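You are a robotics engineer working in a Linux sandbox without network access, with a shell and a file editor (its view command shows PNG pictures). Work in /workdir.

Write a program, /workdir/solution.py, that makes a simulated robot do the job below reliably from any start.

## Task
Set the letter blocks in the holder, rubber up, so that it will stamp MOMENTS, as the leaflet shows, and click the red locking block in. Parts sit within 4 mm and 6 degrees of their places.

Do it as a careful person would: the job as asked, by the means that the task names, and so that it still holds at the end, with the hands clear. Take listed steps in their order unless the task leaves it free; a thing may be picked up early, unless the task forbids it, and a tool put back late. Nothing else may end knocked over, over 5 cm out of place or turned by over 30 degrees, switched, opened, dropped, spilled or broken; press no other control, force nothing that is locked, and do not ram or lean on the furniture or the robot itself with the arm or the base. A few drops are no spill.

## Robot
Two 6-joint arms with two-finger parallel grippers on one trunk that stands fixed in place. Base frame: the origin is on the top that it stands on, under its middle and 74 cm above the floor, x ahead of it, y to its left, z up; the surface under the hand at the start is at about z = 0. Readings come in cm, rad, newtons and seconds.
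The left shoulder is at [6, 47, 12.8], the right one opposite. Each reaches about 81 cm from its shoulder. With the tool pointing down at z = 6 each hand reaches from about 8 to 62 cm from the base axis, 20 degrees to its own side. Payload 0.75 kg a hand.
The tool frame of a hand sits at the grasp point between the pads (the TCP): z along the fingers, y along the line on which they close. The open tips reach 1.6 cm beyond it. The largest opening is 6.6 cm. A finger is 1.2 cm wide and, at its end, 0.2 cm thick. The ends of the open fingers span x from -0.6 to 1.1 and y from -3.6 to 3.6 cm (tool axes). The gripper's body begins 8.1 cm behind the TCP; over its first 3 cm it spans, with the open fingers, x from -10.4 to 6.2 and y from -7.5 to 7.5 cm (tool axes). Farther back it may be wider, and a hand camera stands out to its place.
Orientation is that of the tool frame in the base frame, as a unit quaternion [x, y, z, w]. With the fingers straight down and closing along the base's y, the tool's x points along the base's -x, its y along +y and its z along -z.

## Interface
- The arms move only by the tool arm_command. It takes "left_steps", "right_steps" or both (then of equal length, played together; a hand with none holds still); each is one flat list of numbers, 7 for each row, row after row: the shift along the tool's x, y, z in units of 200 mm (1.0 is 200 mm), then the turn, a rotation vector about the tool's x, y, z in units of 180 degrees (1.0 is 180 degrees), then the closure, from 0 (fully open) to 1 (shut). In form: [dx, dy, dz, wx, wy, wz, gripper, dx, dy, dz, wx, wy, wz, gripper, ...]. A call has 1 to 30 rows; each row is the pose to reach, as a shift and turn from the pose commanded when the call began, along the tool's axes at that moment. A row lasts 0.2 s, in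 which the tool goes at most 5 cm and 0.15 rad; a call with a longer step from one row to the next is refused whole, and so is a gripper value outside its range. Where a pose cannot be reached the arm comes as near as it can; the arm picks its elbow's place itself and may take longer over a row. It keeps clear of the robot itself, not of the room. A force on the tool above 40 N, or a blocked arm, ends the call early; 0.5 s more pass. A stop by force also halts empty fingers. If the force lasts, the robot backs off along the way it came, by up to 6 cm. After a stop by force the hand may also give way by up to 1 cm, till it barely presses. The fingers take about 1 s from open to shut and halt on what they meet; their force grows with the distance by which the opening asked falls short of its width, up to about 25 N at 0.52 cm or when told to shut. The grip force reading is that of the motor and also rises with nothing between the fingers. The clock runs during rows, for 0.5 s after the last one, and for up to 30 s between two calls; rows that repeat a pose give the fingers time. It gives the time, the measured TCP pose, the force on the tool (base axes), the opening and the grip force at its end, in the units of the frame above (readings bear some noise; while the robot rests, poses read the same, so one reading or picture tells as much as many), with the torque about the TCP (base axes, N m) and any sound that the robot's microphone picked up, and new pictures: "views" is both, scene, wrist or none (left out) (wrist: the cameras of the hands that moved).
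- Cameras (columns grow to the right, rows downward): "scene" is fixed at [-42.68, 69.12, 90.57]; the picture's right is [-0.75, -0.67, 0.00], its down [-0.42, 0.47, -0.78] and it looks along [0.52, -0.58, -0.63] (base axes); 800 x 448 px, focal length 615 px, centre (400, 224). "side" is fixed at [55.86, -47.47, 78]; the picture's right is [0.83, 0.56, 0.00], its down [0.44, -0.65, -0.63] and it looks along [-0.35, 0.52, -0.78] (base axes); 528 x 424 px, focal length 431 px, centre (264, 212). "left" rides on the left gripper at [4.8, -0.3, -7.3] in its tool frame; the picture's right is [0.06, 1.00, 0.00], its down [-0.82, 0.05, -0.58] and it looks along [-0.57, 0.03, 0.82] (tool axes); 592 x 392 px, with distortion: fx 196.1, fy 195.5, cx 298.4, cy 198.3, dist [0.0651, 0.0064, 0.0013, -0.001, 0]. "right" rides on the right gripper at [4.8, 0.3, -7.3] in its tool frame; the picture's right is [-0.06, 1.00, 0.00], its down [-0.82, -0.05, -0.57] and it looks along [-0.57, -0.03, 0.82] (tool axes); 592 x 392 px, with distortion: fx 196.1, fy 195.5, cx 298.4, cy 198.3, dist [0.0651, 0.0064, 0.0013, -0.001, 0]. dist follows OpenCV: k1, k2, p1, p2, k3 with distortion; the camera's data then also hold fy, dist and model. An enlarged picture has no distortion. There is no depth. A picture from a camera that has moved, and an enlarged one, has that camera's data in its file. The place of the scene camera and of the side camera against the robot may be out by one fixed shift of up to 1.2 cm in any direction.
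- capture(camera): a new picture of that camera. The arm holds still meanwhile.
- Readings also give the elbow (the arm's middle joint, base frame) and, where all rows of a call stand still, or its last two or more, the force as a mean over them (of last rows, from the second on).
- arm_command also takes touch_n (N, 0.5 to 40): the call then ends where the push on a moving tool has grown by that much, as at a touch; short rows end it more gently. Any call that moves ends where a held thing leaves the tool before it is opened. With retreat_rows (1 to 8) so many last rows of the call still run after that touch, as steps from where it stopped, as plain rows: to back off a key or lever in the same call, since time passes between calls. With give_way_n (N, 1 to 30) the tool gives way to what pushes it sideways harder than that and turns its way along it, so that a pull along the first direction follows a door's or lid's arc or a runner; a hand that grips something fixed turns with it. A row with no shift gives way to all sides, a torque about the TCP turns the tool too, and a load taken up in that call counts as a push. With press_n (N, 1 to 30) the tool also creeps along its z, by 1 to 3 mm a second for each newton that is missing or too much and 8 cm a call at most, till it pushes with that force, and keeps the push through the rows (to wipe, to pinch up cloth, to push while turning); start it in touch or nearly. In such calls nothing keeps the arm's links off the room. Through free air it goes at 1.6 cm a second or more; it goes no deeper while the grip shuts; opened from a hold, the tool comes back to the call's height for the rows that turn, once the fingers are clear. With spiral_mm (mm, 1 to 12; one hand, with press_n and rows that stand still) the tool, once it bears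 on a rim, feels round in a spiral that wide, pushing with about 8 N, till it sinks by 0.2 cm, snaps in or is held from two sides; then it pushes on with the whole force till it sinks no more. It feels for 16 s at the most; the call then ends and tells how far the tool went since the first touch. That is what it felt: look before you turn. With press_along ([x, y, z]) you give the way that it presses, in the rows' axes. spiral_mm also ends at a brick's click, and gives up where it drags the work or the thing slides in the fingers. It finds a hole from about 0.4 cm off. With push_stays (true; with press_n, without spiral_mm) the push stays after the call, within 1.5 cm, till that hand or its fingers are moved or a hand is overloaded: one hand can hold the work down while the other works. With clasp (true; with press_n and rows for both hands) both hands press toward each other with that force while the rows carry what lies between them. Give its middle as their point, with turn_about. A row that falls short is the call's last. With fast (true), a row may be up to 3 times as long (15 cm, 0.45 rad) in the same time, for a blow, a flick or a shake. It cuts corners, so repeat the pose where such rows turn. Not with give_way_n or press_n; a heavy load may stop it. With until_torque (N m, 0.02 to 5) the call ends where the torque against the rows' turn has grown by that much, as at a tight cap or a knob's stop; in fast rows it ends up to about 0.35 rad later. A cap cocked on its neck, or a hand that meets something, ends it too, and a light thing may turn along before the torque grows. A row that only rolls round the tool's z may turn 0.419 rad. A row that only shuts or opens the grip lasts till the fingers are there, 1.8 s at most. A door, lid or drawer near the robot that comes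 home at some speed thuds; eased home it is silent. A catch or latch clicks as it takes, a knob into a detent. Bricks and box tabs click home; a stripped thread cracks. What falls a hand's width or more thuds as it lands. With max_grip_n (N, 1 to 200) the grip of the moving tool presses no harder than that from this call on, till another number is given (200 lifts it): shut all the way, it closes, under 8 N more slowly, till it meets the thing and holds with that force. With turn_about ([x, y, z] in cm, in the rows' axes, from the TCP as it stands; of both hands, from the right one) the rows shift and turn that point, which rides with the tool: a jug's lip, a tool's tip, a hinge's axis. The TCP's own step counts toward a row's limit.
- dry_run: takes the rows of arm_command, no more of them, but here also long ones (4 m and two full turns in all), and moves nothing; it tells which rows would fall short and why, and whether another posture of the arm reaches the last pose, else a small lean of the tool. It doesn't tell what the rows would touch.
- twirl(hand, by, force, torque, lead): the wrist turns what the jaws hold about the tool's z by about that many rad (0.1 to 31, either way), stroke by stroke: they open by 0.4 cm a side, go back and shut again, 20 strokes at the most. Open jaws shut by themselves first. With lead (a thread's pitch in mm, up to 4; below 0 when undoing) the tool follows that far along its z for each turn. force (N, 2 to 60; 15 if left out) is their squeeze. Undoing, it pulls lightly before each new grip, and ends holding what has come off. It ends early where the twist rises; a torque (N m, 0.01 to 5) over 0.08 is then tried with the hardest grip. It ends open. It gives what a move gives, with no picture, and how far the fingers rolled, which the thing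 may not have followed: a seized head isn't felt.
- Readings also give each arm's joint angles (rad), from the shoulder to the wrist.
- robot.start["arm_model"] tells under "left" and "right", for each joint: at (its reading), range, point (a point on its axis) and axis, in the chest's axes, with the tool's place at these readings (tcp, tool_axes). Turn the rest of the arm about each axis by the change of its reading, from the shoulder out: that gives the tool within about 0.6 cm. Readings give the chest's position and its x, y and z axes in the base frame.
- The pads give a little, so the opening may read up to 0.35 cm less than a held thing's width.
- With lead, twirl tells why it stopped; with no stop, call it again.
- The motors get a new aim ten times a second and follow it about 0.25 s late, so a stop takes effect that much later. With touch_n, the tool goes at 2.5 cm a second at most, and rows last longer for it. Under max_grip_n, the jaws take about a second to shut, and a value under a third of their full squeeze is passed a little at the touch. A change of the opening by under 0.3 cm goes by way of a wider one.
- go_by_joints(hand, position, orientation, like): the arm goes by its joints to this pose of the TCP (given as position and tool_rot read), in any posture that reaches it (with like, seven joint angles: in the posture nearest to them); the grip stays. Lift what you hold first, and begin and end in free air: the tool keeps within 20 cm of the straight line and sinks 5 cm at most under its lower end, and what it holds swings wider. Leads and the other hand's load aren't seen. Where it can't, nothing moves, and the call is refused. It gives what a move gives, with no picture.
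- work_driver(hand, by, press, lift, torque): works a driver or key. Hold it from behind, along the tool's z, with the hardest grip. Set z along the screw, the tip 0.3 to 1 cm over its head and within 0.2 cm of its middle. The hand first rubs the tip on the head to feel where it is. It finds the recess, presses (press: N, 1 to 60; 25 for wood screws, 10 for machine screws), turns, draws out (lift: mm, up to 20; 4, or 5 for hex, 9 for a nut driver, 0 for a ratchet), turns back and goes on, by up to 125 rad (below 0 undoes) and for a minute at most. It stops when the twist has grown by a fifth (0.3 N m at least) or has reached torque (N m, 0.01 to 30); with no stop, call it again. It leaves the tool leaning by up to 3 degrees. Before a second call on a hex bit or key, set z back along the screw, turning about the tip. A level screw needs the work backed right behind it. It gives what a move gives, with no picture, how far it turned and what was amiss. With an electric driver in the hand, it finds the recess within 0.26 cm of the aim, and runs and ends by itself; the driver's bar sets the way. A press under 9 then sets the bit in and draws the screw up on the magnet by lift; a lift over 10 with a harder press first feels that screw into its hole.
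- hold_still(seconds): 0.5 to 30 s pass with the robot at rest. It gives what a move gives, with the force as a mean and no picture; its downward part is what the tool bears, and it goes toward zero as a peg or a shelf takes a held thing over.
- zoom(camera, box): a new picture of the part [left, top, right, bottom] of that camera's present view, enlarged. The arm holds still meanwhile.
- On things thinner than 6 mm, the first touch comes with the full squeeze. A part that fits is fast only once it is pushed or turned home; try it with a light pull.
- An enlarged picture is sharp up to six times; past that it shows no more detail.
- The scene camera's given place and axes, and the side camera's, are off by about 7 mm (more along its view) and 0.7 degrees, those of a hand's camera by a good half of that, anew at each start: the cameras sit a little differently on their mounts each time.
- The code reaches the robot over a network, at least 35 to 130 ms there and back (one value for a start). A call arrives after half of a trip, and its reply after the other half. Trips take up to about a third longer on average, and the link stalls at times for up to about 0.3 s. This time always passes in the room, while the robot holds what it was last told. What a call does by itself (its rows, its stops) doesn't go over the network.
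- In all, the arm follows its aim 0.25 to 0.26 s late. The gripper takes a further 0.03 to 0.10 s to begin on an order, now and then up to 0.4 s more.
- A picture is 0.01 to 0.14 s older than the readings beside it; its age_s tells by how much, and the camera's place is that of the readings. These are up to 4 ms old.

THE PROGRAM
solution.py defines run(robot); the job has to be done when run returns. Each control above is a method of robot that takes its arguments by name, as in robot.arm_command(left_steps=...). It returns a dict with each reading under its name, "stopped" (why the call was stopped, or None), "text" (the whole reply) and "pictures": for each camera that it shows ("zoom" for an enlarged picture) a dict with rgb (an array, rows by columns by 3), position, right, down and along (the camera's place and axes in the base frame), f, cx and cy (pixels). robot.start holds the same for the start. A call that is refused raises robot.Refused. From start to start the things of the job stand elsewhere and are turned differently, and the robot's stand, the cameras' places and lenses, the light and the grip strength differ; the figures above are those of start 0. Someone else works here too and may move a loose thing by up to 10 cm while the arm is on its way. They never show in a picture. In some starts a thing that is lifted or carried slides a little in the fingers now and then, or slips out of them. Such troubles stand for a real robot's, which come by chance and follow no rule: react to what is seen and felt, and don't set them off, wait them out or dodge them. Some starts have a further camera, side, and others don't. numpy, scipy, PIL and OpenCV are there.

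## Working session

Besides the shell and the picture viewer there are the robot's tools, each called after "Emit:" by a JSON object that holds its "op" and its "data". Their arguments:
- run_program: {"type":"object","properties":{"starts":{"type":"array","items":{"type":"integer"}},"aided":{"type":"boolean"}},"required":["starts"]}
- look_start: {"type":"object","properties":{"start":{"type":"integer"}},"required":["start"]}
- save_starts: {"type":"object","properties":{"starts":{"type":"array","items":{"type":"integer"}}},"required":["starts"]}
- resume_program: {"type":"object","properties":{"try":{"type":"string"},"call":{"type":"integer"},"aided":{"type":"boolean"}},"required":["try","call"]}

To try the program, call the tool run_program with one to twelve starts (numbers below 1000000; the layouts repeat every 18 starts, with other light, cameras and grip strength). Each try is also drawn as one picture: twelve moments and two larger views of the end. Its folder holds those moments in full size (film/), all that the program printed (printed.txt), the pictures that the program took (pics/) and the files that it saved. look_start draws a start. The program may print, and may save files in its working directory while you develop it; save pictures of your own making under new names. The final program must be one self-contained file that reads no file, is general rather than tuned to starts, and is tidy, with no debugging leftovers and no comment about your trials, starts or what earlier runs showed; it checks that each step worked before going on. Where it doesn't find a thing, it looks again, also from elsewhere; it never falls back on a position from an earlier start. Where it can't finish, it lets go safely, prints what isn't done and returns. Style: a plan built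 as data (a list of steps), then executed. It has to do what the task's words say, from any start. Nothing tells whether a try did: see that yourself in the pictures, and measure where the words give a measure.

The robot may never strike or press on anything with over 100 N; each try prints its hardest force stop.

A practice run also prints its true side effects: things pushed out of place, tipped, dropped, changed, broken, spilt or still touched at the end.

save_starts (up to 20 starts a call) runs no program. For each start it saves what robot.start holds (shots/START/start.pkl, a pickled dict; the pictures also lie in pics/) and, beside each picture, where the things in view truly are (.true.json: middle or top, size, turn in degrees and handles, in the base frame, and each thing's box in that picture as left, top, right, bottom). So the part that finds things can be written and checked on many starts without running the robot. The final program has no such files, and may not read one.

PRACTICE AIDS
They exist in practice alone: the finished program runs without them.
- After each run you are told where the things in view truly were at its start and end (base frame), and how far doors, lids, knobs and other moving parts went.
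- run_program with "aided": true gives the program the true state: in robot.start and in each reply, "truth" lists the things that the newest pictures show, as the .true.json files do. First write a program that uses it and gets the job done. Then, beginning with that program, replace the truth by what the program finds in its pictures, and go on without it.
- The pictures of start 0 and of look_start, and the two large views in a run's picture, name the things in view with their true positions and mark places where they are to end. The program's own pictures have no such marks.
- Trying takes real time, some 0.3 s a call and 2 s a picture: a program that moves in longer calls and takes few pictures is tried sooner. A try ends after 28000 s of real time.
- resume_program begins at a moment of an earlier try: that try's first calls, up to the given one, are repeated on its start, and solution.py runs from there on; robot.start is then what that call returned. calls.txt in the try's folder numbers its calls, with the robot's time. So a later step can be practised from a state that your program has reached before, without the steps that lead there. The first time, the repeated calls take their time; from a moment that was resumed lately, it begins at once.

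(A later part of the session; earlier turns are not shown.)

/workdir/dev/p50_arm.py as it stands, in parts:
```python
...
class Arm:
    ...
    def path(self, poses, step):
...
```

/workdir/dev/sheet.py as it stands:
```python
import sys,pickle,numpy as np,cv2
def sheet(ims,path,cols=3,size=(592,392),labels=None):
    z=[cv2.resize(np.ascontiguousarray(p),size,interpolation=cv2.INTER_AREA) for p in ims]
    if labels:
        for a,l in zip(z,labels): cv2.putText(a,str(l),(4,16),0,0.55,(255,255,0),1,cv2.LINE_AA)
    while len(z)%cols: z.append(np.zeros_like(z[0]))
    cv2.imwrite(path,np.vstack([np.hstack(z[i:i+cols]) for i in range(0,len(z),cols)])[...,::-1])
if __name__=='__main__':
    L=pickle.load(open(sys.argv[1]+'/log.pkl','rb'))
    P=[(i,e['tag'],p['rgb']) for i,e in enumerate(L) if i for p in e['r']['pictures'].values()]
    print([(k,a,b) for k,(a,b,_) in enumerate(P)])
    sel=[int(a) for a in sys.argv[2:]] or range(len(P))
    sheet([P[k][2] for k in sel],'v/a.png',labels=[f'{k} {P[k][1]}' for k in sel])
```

Emit:
{"op": "run_program", "data": {"starts": [1050,1051,1052,1053,1054,1055,1056,1057,1058,1059,1060,1061]}}

```text
start 1050: the program ran to its end; ended at 1351 s after 757 calls; force stops 0; side effects: none; picture: runs/058_start1050/film.png
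truly, at the start (base frame, cm): pink letter block middle [6.8, -6.7, 2.0], turned -8.0 degrees; yellow letter block middle [5.7, 7.0, 1.9], turned 138.0 degrees; pink letter block middle [34.6, 11.8, 1.8], turned 45.0 degrees; green letter block middle [31.1, -20.1, 2.0], turned -48.0 degrees; blue letter block middle [2.8, -19.9, 1.4], turned -151.0 degrees; orange letter block middle [29.0, -28.2, 2.0], turned 176.0 degrees; white letter block middle [19.2, -20.4, 2.0], turned 164.0 degrees; red locking block middle [29.9, -8.8, 1.9], turned -18.0 degrees; purple letter block middle [26.0, -2.5, 2.0], turned -95.0 degrees; title stamp leaflet middle [48.2, -4.4, 13.3], turned -90.0 degrees; blue project board middle [20.0, -6.0, 0.7], turned -90.0 degrees; letter stamp holder middle [15.5, -6.0, 1.8], turned -90.0 degrees; grey letter block middle [20.0, -26.0, 2.0], turned -78.0 degrees; pink twine spool middle [52.5, -60.0, 2.5], turned 90.0 degrees
truly, at the end (base frame, cm): pink letter block middle [15.4, -14.8, 3.2], turned -90.0 degrees; yellow letter block middle [15.4, -11.9, 3.2], turned -90.0 degrees; pink letter block middle [15.4, -9.0, 3.2], turned -90.0 degrees; green letter block middle [15.4, -6.3, 3.2], turned -90.0 degrees; blue letter block middle [15.3, -4.0, 3.2], turned 90.0 degrees; orange letter block middle [15.4, -1.5, 3.2], turned -90.0 degrees; white letter block middle [15.4, 0.7, 3.2], turned -90.0 degrees; red locking block middle [15.4, 3.1, 3.1], turned 90.0 degrees; grey letter block middle [20.0, -26.0, 2.0], turned -78.0 degrees; folded cream baby top middle [30.2, 68.6, 3.4], turned -89.0 degrees; green twine spool middle [51.5, 49.0, 2.5], turned 90.0 degrees; folded blue baby top middle [30.4, 68.8, 1.4], turned -91.0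 degrees; cream keepsake tray middle [30.2, 69.0, 1.3], turned -90.0 degrees; pink twine spool middle [52.5, -60.0, 2.5], turned 90.0 degrees; blue project board middle [20.0, -6.0, 0.7], turned -90.0 degrees; letter stamp holder middle [15.4, -6.1, 1.8], turned -90.0 degrees
set O in slot 2: O has slid in the fingers
set O in slot 2: the right arm was stopped: stopped in row 6 (right hand): the held thing left the tool; the commanded pose is now the measured one
set O in slot 2: the right arm was stopped: stopped in row 8 (right hand): the held thing left the tool; the commanded pose is now the measured one
set O in slot 2: M has left its slot
set O in slot 2: M is not seen in its slot
set S in slot 7: the right arm was stopped: stopped in row 8 (right hand): the held thing left the tool; the commanded pose is now the measured one
Done: the row stamps MOMENTS and is locked.

start 1051: the program ran to its end; ended at 716 s after 380 calls; force stops 0; side effects: none; picture: runs/058_start1051/film.png
truly, at the start (base frame, cm): pink letter block middle [14.5, -17.4, 1.6], turned -111.0 degrees; yellow letter block middle [44.5, -16.0, 1.8], turned 96.0 degrees; pink letter block middle [9.8, 20.1, 1.4], turned 70.0 degrees; green letter block middle [42.9, 1.6, 2.0], turned -71.0 degrees; blue letter block middle [24.6, 25.5, 2.0], turned -26.0 degrees; orange letter block middle [44.2, -4.9, 1.9], turned -105.0 degrees; white letter block middle [30.3, -34.1, 1.8], turned -45.0 degrees; red locking block middle [20.4, 34.1, 1.0], turned -109.0 degrees; grey letter block middle [30.0, -21.0, 2.0], turned -78.0 degrees; purple letter block middle [36.0, 2.5, 2.0], turned -95.0 degrees; letter stamp holder middle [25.5, -1.0, 1.8], turned -90.0 degrees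; blue project board middle [30.0, -1.0, 0.7], turned -90.0 degrees; title stamp leaflet middle [57.6, -0.7, 13.3], turned -89.0 degrees
truly, at the end (base frame, cm): pink letter block middle [25.4, -9.6, 3.2], turned -90.0 degrees; yellow letter block middle [25.4, -6.7, 3.2], turned 90.0 degrees; pink letter block middle [25.4, -3.8, 3.2], turned -90.0 degrees; green letter block middle [25.4, -1.1, 3.2], turned -90.0 degrees; blue letter block middle [25.4, 1.5, 3.2], turned 90.0 degrees; orange letter block middle [25.4, 3.9, 3.2], turned -90.0 degrees; white letter block middle [25.4, 6.1, 3.2], turned -90.0 degrees; red locking block middle [25.4, 8.3, 3.1], turned -90.0 degrees; grey letter block middle [30.0, -21.0, 2.0], turned -78.0 degrees; folded cream baby top middle [40.2, 73.6, 3.4], turned -89.0 degrees; folded blue baby top middle [40.4, 73.8, 1.4], turned -91.0 degrees; cream keepsake tray middle [40.2, 74.0, 1.3], turned -90.0 degrees; green twine spool middle [61.5, 54.0, 2.5], turned 90.0 degrees; pink twine spool middle [62.5, -55.0, 2.5], turned 90.0 degrees
Done: the row stamps MOMENTS and is locked.

start 1052: the program ran to its end; ended at 524 s after 289 calls; force stops 0; side effects: none; picture: runs/058_start1052/film.png
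truly, at the start (base frame, cm): pink letter block middle [32.7, -34.9, 1.7], turned -38.0 degrees; yellow letter block middle [31.3, 1.7, 2.0], turned -82.0 degrees; pink letter block middle [14.6, 9.6, 1.7], turned 66.0 degrees; green letter block middle [9.6, -27.3, 1.4], turned -150.0 degrees; blue letter block middle [24.0, 15.5, 2.0], turned -173.0 degrees; orange letter block middle [35.2, 25.1, 2.0], turned -71.0 degrees; white letter block middle [41.3, -8.0, 2.0], turned 99.0 degrees; red locking block middle [39.5, 8.7, 1.9], turned -70.0 degrees; purple letter block middle [36.0, 2.5, 2.0], turned -95.0 degrees; grey letter block middle [30.0, -21.0, 2.0], turned -78.0 degrees; blue project board middle [30.0, -1.0, 0.7], turned -90.0 degrees; letter stamp holder middle [25.5, -1.0, 1.8], turned -90.0 degrees; title stamp leaflet middle [58.2, -8.0, 13.3], turned -90.0 degrees
truly, at the end (base frame, cm): pink letter block middle [25.4, -9.6, 3.2], turned -90.0 degrees; yellow letter block middle [25.4, -6.7, 3.2], turned -90.0 degrees; pink letter block middle [25.4, -3.8, 3.2], turned -90.0 degrees; green letter block middle [25.4, -1.1, 3.2], turned -90.0 degrees; blue letter block middle [25.4, 1.4, 3.2], turned 90.0 degrees; orange letter block middle [25.4, 3.8, 3.2], turned -90.0 degrees; white letter block middle [25.4, 6.0, 3.2], turned -90.0 degrees; red locking block middle [25.4, 8.3, 3.1], turned -90.0 degrees; grey letter block middle [30.0, -21.0, 2.0], turned -78.0 degrees; folded cream baby top middle [40.2, 73.6, 3.4], turned -89.0 degrees; folded blue baby top middle [40.4, 73.8, 1.4], turned -91.0 degrees; cream keepsake tray middle [40.2, 74.0, 1.3], turned -90.0 degrees; green twine spool middle [61.5, 54.0, 2.5], turned 90.0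 degrees; pink twine spool middle [62.5, -55.0, 2.5], turned 90.0 degrees
Done: the row stamps MOMENTS and is locked.

start 1053: the program ran to its end; ended at 546 s after 283 calls; force stops 0; side effects: none; picture: runs/058_start1053/film.png
truly, at the start (base frame, cm): pink letter block middle [24.6, -36.7, 1.4], turned -96.0 degrees; yellow letter block middle [14.5, 29.4, 2.0], turned 8.0 degrees; pink letter block middle [26.8, 9.1, 2.0], turned 59.0 degrees; green letter block middle [39.7, -13.4, 1.8], turned 136.0 degrees; blue letter block middle [16.2, 37.5, 1.4], turned 140.0 degrees; orange letter block middle [36.0, -23.4, 2.0], turned 164.0 degrees; white letter block middle [28.6, 17.7, 2.0], turned 113.0 degrees; red locking block middle [17.7, 20.2, 1.9], turned -49.0 degrees; purple letter block middle [31.0, 2.5, 2.0], turned -95.0 degrees; title stamp leaflet middle [53.1, -4.8, 13.3], turned -89.0 degrees; blue project board middle [25.0, -1.0, 0.7], turned -90.0 degrees; letter stamp holder middle [20.5, -1.0, 1.8], turned -90.0 degrees; grey letter block middle [25.0, -21.0, 2.0], turned -78.0 degrees
truly, at the end (base frame, cm): pink letter block middle [20.4, -9.6, 3.2], turned -90.0 degrees; yellow letter block middle [20.4, -6.7, 3.2], turned 89.0 degrees; pink letter block middle [20.4, -3.8, 3.2], turned -91.0 degrees; green letter block middle [20.4, -0.9, 3.2], turned -91.0 degrees; blue letter block middle [20.4, 1.4, 3.2], turned -90.0 degrees; orange letter block middle [20.4, 3.9, 3.2], turned -90.0 degrees; white letter block middle [20.4, 6.1, 3.2], turned -90.0 degrees; red locking block middle [20.4, 8.2, 3.1], turned 90.0 degrees; grey letter block middle [25.0, -21.0, 2.0], turned -78.0 degrees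; folded cream baby top middle [35.2, 73.6, 3.4], turned -89.0 degrees; green twine spool middle [56.5, 54.0, 2.5], turned 90.0 degrees; folded blue baby top middle [35.4, 73.8, 1.4], turned -91.0 degrees; cream keepsake tray middle [35.2, 74.0, 1.3], turned -90.0 degrees; pink twine spool middle [57.5, -55.0, 2.5], turned 90.0 degrees
Done: the row stamps MOMENTS and is locked.

start 1054: the program ran to its end; ended at 640 s after 334 calls; force stops 0; side effects: none; picture: runs/058_start1054/film.png
truly, at the start (base frame, cm): pink letter block middle [20.2, -5.9, 1.8], turned 6.0 degrees; yellow letter block middle [36.6, 6.0, 2.0], turned -146.0 degrees; pink letter block middle [28.1, 24.0, 2.0], turned 12.0 degrees; green letter block middle [46.1, -24.8, 2.0], turned -94.0 degrees; blue letter block middle [22.9, 4.1, 2.0], turned -89.0 degrees; orange letter block middle [45.5, -7.2, 2.0], turned 26.0 degrees; white letter block middle [30.5, 14.2, 2.0], turned -170.0 degrees; red locking block middle [47.7, 4.3, 1.9], turned 93.0 degrees; letter stamp holder middle [30.5, -6.0, 1.8], turned -90.0 degrees; purple letter block middle [41.0, -2.5, 2.0], turned -95.0 degrees; blue project board middle [35.0, -6.0, 0.7], turned -90.0 degrees; grey letter block middle [35.0, -26.0, 2.0], turned -78.0 degrees; title stamp leaflet middle [62.9, -4.3, 13.3], turned -88.0 degrees
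truly, at the end (base frame, cm): pink letter block middle [30.3, -14.6, 3.2], turned -90.0 degrees; yellow letter block middle [30.4, -11.7, 3.2], turned -90.0 degrees; pink letter block middle [30.4, -8.8, 3.2], turned -90.0 degrees; green letter block middle [30.3, -6.1, 3.2], turned -90.0 degrees; blue letter block middle [30.4, -3.6, 3.2], turned -90.0 degrees; orange letter block middle [30.4, -1.2, 3.2], turned -90.0 degrees; white letter block middle [30.4, 1.0, 3.2], turned -90.0 degrees; red locking block middle [30.4, 3.3, 3.1], turned 90.0 degrees; grey letter block middle [35.0, -26.0, 2.0], turned -78.0 degrees; folded cream baby top middle [45.3, 68.6, 3.4], turned -89.0 degrees; folded blue baby top middle [45.4, 68.8, 1.4], turned -91.0 degrees; cream keepsake tray middle [45.2, 69.0, 1.3], turned -90.0 degrees; letter stamp holder middle [30.4, -5.9, 1.8], turned -90.0 degrees; green twine spool middle [66.5, 49.0, 2.5], turned 90.0 degrees; blue project board middle [35.0, -6.0, 0.7], turned -90.0 degrees
set M in slot 1: M is not in sight
Done: the row stamps MOMENTS and is locked.

start 1055: the program ran to its end; ended at 617 s after 333 calls; force stops 0; side effects: none; picture: runs/058_start1055/film.png
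truly, at the start (base frame, cm): pink letter block middle [40.1, -16.6, 2.0], turned 51.0 degrees; yellow letter block middle [26.5, -21.5, 2.0], turned -174.0 degrees; pink letter block middle [18.0, 3.5, 2.0], turned 157.0 degrees; green letter block middle [7.6, -16.9, 1.4], turned 84.0 degrees; blue letter block middle [43.2, -4.6, 2.0], turned 63.0 degrees; orange letter block middle [25.7, 9.6, 2.0], turned 29.0 degrees; white letter block middle [15.4, -6.4, 1.8], turned 122.0 degrees; red locking block middle [18.3, 17.7, 1.9], turned 147.0 degrees; purple letter block middle [36.0, -2.5, 2.0], turned -95.0 degrees; blue project board middle [30.0, -6.0, 0.7], turned -90.0 degrees; letter stamp holder middle [25.5, -6.0, 1.8], turned -90.0 degrees; title stamp leaflet middle [58.0, -6.0, 13.3], turned -90.0 degrees; grey letter block middle [30.0, -26.0, 2.0], turned -78.0 degrees
truly, at the end (base frame, cm): pink letter block middle [25.5, -14.6, 3.2], turned -90.0 degrees; yellow letter block middle [25.4, -11.7, 3.2], turned -90.0 degrees; pink letter block middle [25.4, -8.8, 3.2], turned -90.0 degrees; green letter block middle [25.4, -6.1, 3.2], turned -90.0 degrees; blue letter block middle [25.4, -3.5, 3.2], turned 90.0 degrees; orange letter block middle [25.4, -1.1, 3.2], turned -90.0 degrees; white letter block middle [25.4, 1.1, 3.2], turned -90.0 degrees; red locking block middle [25.4, 3.3, 3.1], turned -90.0 degrees; grey letter block middle [30.0, -26.0, 2.0], turned -78.0 degrees; folded cream baby top middle [40.2, 68.6, 3.4], turned -89.0 degrees; folded blue baby top middle [40.4, 68.8, 1.4], turned -91.0 degrees; cream keepsake tray middle [40.2, 69.0, 1.3], turned -90.0 degrees; green twine spool middle [61.5, 49.0, 2.5], turned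 90.0 degrees; pink twine spool middle [62.5, -60.0, 2.5], turned 90.0 degrees; letter stamp holder middle [25.4, -5.9, 1.8], turned -90.0 degrees; blue project board middle [30.0, -6.0, 0.7], turned -90.0 degrees
set E in slot 4: M has left its slot
Done: the row stamps MOMENTS and is locked.

start 1056: the program ran to its end; ended at 829 s after 424 calls; force stops 0; side effects: none; picture: runs/058_start1056/film.png
truly, at the start (base frame, cm): pink letter block middle [25.4, -35.6, 2.0], turned 64.0 degrees; yellow letter block middle [11.8, 14.6, 2.0], turned -135.0 degrees; pink letter block middle [35.2, 4.0, 2.0], turned -175.0 degrees; green letter block middle [7.8, -7.6, 1.4], turned -71.0 degrees; blue letter block middle [26.9, 23.7, 2.0], turned -149.0 degrees; orange letter block middle [28.6, -7.6, 2.0], turned 132.0 degrees; white letter block middle [33.1, -13.7, 2.0], turned 129.0 degrees; red locking block middle [41.4, -22.4, 1.0], turned -43.0 degrees; purple letter block middle [31.0, -2.5, 2.0], turned -95.0 degrees; grey letter block middle [25.0, -26.0, 2.0], turned -78.0 degrees; title stamp leaflet middle [53.4, -7.7, 13.3], turned -90.0 degrees; blue project board middle [25.0, -6.0, 0.7], turned -90.0 degrees; letter stamp holder middle [20.5, -6.0, 1.8], turned -90.0 degrees
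truly, at the end (base frame, cm): pink letter block middle [20.4, -14.7, 3.2], turned -90.0 degrees; yellow letter block middle [20.5, -11.8, 3.2], turned 90.0 degrees; pink letter block middle [20.5, -8.9, 3.2], turned -90.0 degrees; green letter block middle [20.4, -6.2, 3.2], turned -90.0 degrees; blue letter block middle [20.4, -3.8, 3.2], turned 90.0 degrees; orange letter block middle [20.4, -1.3, 3.2], turned -90.0 degrees; white letter block middle [20.4, 0.9, 3.2], turned -90.0 degrees; red locking block middle [20.4, 3.2, 3.1], turned -90.0 degrees; grey letter block middle [25.0, -26.0, 2.0], turned -78.0 degrees; folded cream baby top middle [35.3, 68.6, 3.4], turned -89.0 degrees; folded blue baby top middle [35.4, 68.8, 1.4], turned -91.0 degrees; cream keepsake tray middle [35.2, 69.0, 1.3], turned -90.0 degrees; green twine spool middle [56.5, 49.0, 2.5], turned 90.0 degrees; pink twine spool middle [57.5, -60.0, 2.5], turned 90.0 degrees; letter stamp holder middle [20.4, -6.0, 1.8], turned -90.0 degrees; blue project board middle [25.0, -6.0, 0.7], turned -90.0 degrees
set M in slot 3: M is no longer where it was
click the red locking block in: the left arm can't reach a pose
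Done: the row stamps MOMENTS and is locked.

start 1057: the program ran to its end; ended at 667 s after 358 calls; force stops 0; side effects: none; picture: runs/058_start1057/film.png
truly, at the start (base frame, cm): pink letter block middle [29.5, 13.4, 2.0], turned 83.0 degrees; yellow letter block middle [34.8, -21.3, 2.0], turned 107.0 degrees; pink letter block middle [24.2, 37.6, 1.4], turned -148.0 degrees; green letter block middle [43.2, -20.4, 2.0], turned 86.0 degrees; blue letter block middle [42.5, 16.5, 2.0], turned 124.0 degrees; orange letter block middle [22.0, -35.6, 1.2], turned 65.0 degrees; white letter block middle [32.3, -40.6, 1.4], turned -30.0 degrees; red locking block middle [42.5, -8.5, 1.9], turned 41.0 degrees; purple letter block middle [36.0, 2.5, 2.0], turned -95.0 degrees; blue project board middle [30.0, -1.0, 0.7], turned -90.0 degrees; letter stamp holder middle [25.5, -1.0, 1.8], turned -90.0 degrees; grey letter block middle [30.0, -21.0, 2.0], turned -78.0 degrees; title stamp leaflet middle [58.0, -1.0, 13.3], turned -90.0 degrees
truly, at the end (base frame, cm): pink letter block middle [25.4, -9.6, 3.2], turned -90.0 degrees; yellow letter block middle [25.4, -6.7, 3.2], turned 90.0 degrees; pink letter block middle [25.4, -3.8, 3.2], turned -90.0 degrees; green letter block middle [25.4, -1.1, 3.2], turned -90.0 degrees; blue letter block middle [25.4, 1.4, 3.2], turned 90.0 degrees; orange letter block middle [25.4, 3.8, 3.2], turned -90.0 degrees; white letter block middle [25.4, 6.0, 3.2], turned -90.0 degrees; red locking block middle [25.4, 8.3, 3.1], turned 90.0 degrees; grey letter block middle [30.0, -21.0, 2.0], turned -78.0 degrees; folded cream baby top middle [40.3, 73.6, 3.4], turned -89.0 degrees; folded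 blue baby top middle [40.4, 73.8, 1.4], turned -91.0 degrees; cream keepsake tray middle [40.2, 74.0, 1.3], turned -90.0 degrees; green twine spool middle [61.5, 54.0, 2.5], turned 90.0 degrees; pink twine spool middle [62.5, -55.0, 2.5], turned 90.0 degrees
Done: the row stamps MOMENTS and is locked.

start 1058: the program ran to its end; ended at 578 s after 297 calls; force stops 0; side effects: none; picture: runs/058_start1058/film.png
truly, at the start (base frame, cm): pink letter block middle [29.4, -23.5, 2.0], turned -125.0 degrees; yellow letter block middle [48.4, -16.9, 2.0], turned 145.0 degrees; pink letter block middle [40.0, 21.6, 2.0], turned 78.0 degrees; green letter block middle [48.0, -4.6, 2.0], turned -49.0 degrees; blue letter block middle [20.7, 9.0, 1.8], turned 132.0 degrees; orange letter block middle [20.0, -14.7, 1.7], turned -113.0 degrees; white letter block middle [38.5, 13.8, 2.0], turned 170.0 degrees; red locking block middle [45.4, 11.3, 1.9], turned 37.0 degrees; letter stamp holder middle [30.5, -6.0, 1.8], turned -90.0 degrees; blue project board middle [35.0, -6.0, 0.7], turned -90.0 degrees; purple letter block middle [41.0, -2.5, 2.0], turned -95.0 degrees; grey letter block middle [35.0, -26.0, 2.0], turned -78.0 degrees; title stamp leaflet middle [63.2, -1.8, 13.3], turned -89.0 degrees
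truly, at the end (base frame, cm): pink letter block middle [30.5, -14.8, 3.2], turned -90.0 degrees; yellow letter block middle [30.4, -11.9, 3.2], turned -90.0 degrees; pink letter block middle [30.5, -9.0, 3.2], turned -90.0 degrees; green letter block middle [30.4, -6.3, 3.2], turned -89.0 degrees; blue letter block middle [30.4, -3.8, 3.2], turned -90.0 degrees; orange letter block middle [30.4, -1.3, 3.2], turned -90.0 degrees; white letter block middle [30.5, 0.9, 3.2], turned -90.0 degrees; red locking block middle [30.4, 3.1, 3.1], turned -90.0 degrees; grey letter block middle [35.0, -26.0, 2.0], turned -78.0 degrees; folded cream baby top middle [45.2, 68.6, 3.4], turned -89.0 degrees; folded blue baby top middle [45.4, 68.8, 1.4], turned -91.0 degrees; cream keepsake tray middle [45.2, 69.0, 1.3], turned -90.0 degrees; letter stamp holder middle [30.4, -6.1, 1.8], turned -90.0 degrees; green twine spool middle [66.5, 49.0, 2.5], turned 90.0 degrees; blue project board middle [35.0, -6.0, 0.7], turned -90.0 degrees
Done: the row stamps MOMENTS and is locked.

start 1059: the program ran to its end; ended at 719 s after 378 calls; force stops 0; side effects: none; picture: runs/058_start1059/film.png
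truly, at the start (base frame, cm): pink letter block middle [35.3, -4.5, 1.7], turned 62.0 degrees; yellow letter block middle [34.3, -19.1, 1.8], turned 84.0 degrees; pink letter block middle [31.5, 4.7, 2.0], turned -117.0 degrees; green letter block middle [3.4, -7.7, 1.4], turned -4.0 degrees; blue letter block middle [17.3, 14.9, 2.0], turned -34.0 degrees; orange letter block middle [15.3, -27.6, 2.0], turned -174.0 degrees; white letter block middle [7.5, -14.3, 2.0], turned -26.0 degrees; red locking block middle [3.5, 12.2, 1.0], turned -151.0 degrees; purple letter block middle [26.0, 2.5, 2.0], turned -95.0 degrees; grey letter block middle [20.0, -21.0, 2.0], turned -78.0 degrees; title stamp leaflet middle [48.3, -0.2, 13.3], turned -91.0 degrees; blue project board middle [20.0, -1.0, 0.7], turned -90.0 degrees; letter stamp holder middle [15.5, -1.0, 1.8], turned -90.0 degrees
truly, at the end (base frame, cm): pink letter block middle [15.4, -9.7, 3.2], turned -90.0 degrees; yellow letter block middle [15.4, -6.8, 3.2], turned -90.0 degrees; pink letter block middle [15.4, -3.9, 3.2], turned -90.0 degrees; green letter block middle [15.4, -1.3, 3.2], turned -90.0 degrees; blue letter block middle [15.4, 1.3, 3.2], turned 90.0 degrees; orange letter block middle [15.4, 3.8, 3.2], turned -90.0 degrees; white letter block middle [15.4, 6.0, 3.2], turned -91.0 degrees; red locking block middle [15.4, 8.1, 3.1], turned 90.0 degrees; grey letter block middle [20.0, -21.0, 2.0], turned -78.0 degrees; green twine spool middle [51.5, 54.0, 2.5], turned 90.0 degrees; pink twine spool middle [52.5, -55.0, 2.5], turned 90.0 degrees; folded cream baby top middle [30.3, 73.6, 3.4], turned -89.0 degrees; folded blue baby top middle [30.4, 73.8, 1.4], turned -91.0 degrees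; cream keepsake tray middle [30.2, 74.0, 1.3], turned -90.0 degrees
Done: the row stamps MOMENTS and is locked.

start 1060: the program ran to its end; ended at 626 s after 324 calls; force stops 0; side effects: none; picture: runs/058_start1060/film.png
truly, at the start (base frame, cm): pink letter block middle [23.0, -44.8, 1.4], turned 76.0 degrees; yellow letter block middle [31.6, -13.5, 2.0], turned 139.0 degrees; pink letter block middle [29.2, 4.5, 2.0], turned 57.0 degrees; green letter block middle [26.4, -30.2, 2.0], turned 4.0 degrees; blue letter block middle [25.2, 19.2, 2.0], turned 162.0 degrees; orange letter block middle [25.9, -22.9, 2.0], turned -124.0 degrees; white letter block middle [1.4, -32.2, 1.4], turned 122.0 degrees; red locking block middle [10.3, 22.3, 1.9], turned -110.0 degrees; green twine spool middle [51.5, 49.0, 2.5], turned 90.0 degrees; grey letter block middle [20.0, -26.0, 2.0], turned -78.0 degrees; folded cream baby top middle [30.3, 68.6, 3.4], turned -89.0 degrees; folded blue baby top middle [30.4, 68.8, 1.4], turned -91.0 degrees; cream keepsake tray middle [30.2, 69.0, 1.3], turned -90.0 degrees; pink twine spool middle [52.5, -60.0, 2.5], turned 90.0 degrees; title stamp leaflet middle [48.0, -5.8, 13.3], turned -88.0 degrees
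truly, at the end (base frame, cm): pink letter block middle [15.4, -14.7, 3.2], turned -90.0 degrees; yellow letter block middle [15.4, -11.8, 3.2], turned -90.0 degrees; pink letter block middle [15.4, -8.9, 3.2], turned -90.0 degrees; green letter block middle [15.4, -6.2, 3.2], turned -90.0 degrees; blue letter block middle [15.4, -3.8, 3.2], turned -90.0 degrees; orange letter block middle [15.3, -1.2, 3.2], turned -90.0 degrees; white letter block middle [15.4, 1.0, 3.2], turned -90.0 degrees; red locking block middle [15.4, 3.1, 3.1], turned 90.0 degrees; grey letter block middle [20.0, -26.0, 2.0], turned -78.0 degrees; folded cream baby top middle [30.3, 68.6, 3.4], turned -89.0 degrees; green twine spool middle [51.5, 49.0, 2.5], turned 90.0 degrees; folded blue baby top middle [30.4, 68.8, 1.4], turned -91.0 degrees; cream keepsake tray middle [30.2, 69.0, 1.3], turned -90.0 degrees; pink twine spool middle [52.5, -60.0, 2.5], turned 90.0 degrees; blue project board middle [20.0, -6.0, 0.7], turned -90.0 degrees; letter stamp holder middle [15.4, -6.1, 1.8], turned -90.0 degrees
Done: the row stamps MOMENTS and is locked.

start 1061: the program ran to its end; ended at 569 s after 297 calls; force stops 0; side effects: none; picture: runs/058_start1061/film.png
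truly, at the start (base frame, cm): pink letter block middle [34.4, -28.3, 2.0], turned -173.0 degrees; yellow letter block middle [18.8, 19.9, 2.0], turned -119.0 degrees; pink letter block middle [15.8, 25.5, 1.9], turned 5.0 degrees; green letter block middle [41.1, -25.5, 2.0], turned 167.0 degrees; blue letter block middle [18.2, -11.1, 2.0], turned 106.0 degrees; orange letter block middle [42.7, 1.8, 2.0], turned -130.0 degrees; white letter block middle [37.4, 17.9, 2.0], turned 95.0 degrees; red locking block middle [15.3, -1.1, 1.6], turned 49.0 degrees; grey letter block middle [30.0, -21.0, 2.0], turned -78.0 degrees; purple letter block middle [36.0, 2.5, 2.0], turned -95.0 degrees; letter stamp holder middle [25.5, -1.0, 1.8], turned -90.0 degrees; blue project board middle [30.0, -1.0, 0.7], turned -90.0 degrees; title stamp leaflet middle [57.8, -0.9, 13.3], turned -90.0 degrees
truly, at the end (base frame, cm): pink letter block middle [25.5, -9.7, 3.2], turned -90.0 degrees; yellow letter block middle [25.5, -6.8, 3.2], turned 90.0 degrees; pink letter block middle [25.5, -3.9, 3.2], turned -90.0 degrees; green letter block middle [25.4, -1.2, 3.2], turned -90.0 degrees; blue letter block middle [25.4, 1.2, 3.2], turned -89.0 degrees; orange letter block middle [25.4, 3.6, 3.2], turned -89.0 degrees; white letter block middle [25.5, 5.8, 3.2], turned -89.0 degrees; red locking block middle [25.4, 8.1, 3.1], turned 90.0 degrees; grey letter block middle [30.0, -21.1, 2.0], turned -78.0 degrees; folded cream baby top middle [40.2, 73.6, 3.4], turned -89.0 degrees; folded blue baby top middle [40.4, 73.8, 1.4], turned -91.0 degrees; cream keepsake tray middle [40.2, 74.0, 1.3], turned -90.0 degrees; green twine spool middle [61.5, 54.0, 2.5], turned 90.0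 degrees; pink twine spool middle [62.5, -55.0, 2.5], turned 90.0 degrees
Done: the row stamps MOMENTS and is locked.
```

```bash
cd /workdir/dev; python - <<'E'
import sys,glob,cv2
sys.path.insert(0,'/workdir/dev')
from sheet import sheet
F=[]
for s,picks in ((1050,(4,5)),(1055,(1,))):
    P=sorted(glob.glob(f'/workdir/runs/058_start{s}/pics/*.png'),key=lambda f:int(f.split('/')[-1].split('_')[0]))[4:]
    P=[p for p in P if not p.split('/')[-1].startswith('000')]
    first=[i for i,p in enumerate(P) if 'zoom' not in p and (i==0 or 'zoom' in P[i-1])]
    print(s,[P[i].split('/')[-1] for i in first])
    for k in picks:
        i=first[k]; z=next(j for j in range(i,len(P)) if 'zoom' in P[j])
        F+=[P[i-2],P[i-1],P[z]]
sheet([cv2.imread(f)[...,::-1] for f in F],'/workdir/v/a.png',cols=3,size=(400,265),labels=[f.split('/')[-3][-4:]+' '+f.split('/')[-1][:-4] for f in F])
E
```

```text
1050 ['008_left.png', '128_left.png', '197_left.png', '351_left.png', '402_left.png', '666_left.png']
1055 ['008_left.png', '169_left.png']
```

View /workdir/v/a.png

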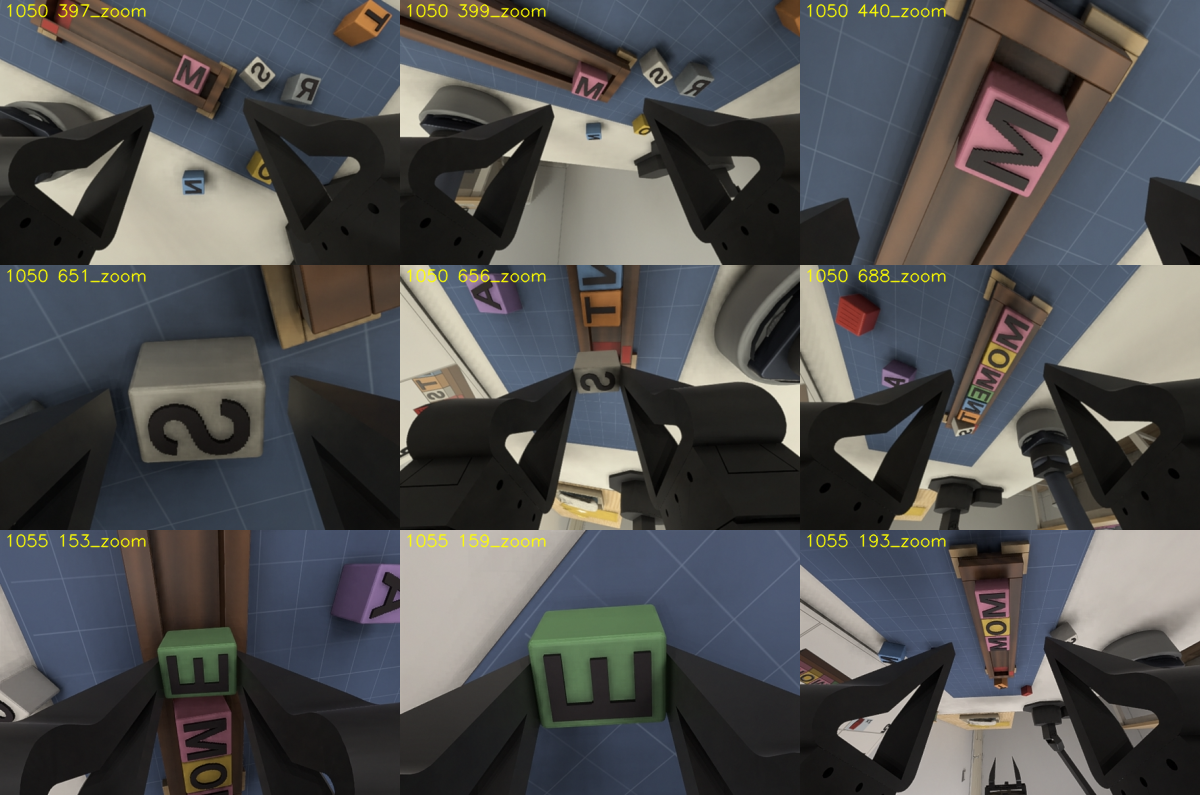

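```bash
cd /workdir; cmp solution.py dev/final_e.py && echo unchanged
```

```text
unchanged
```

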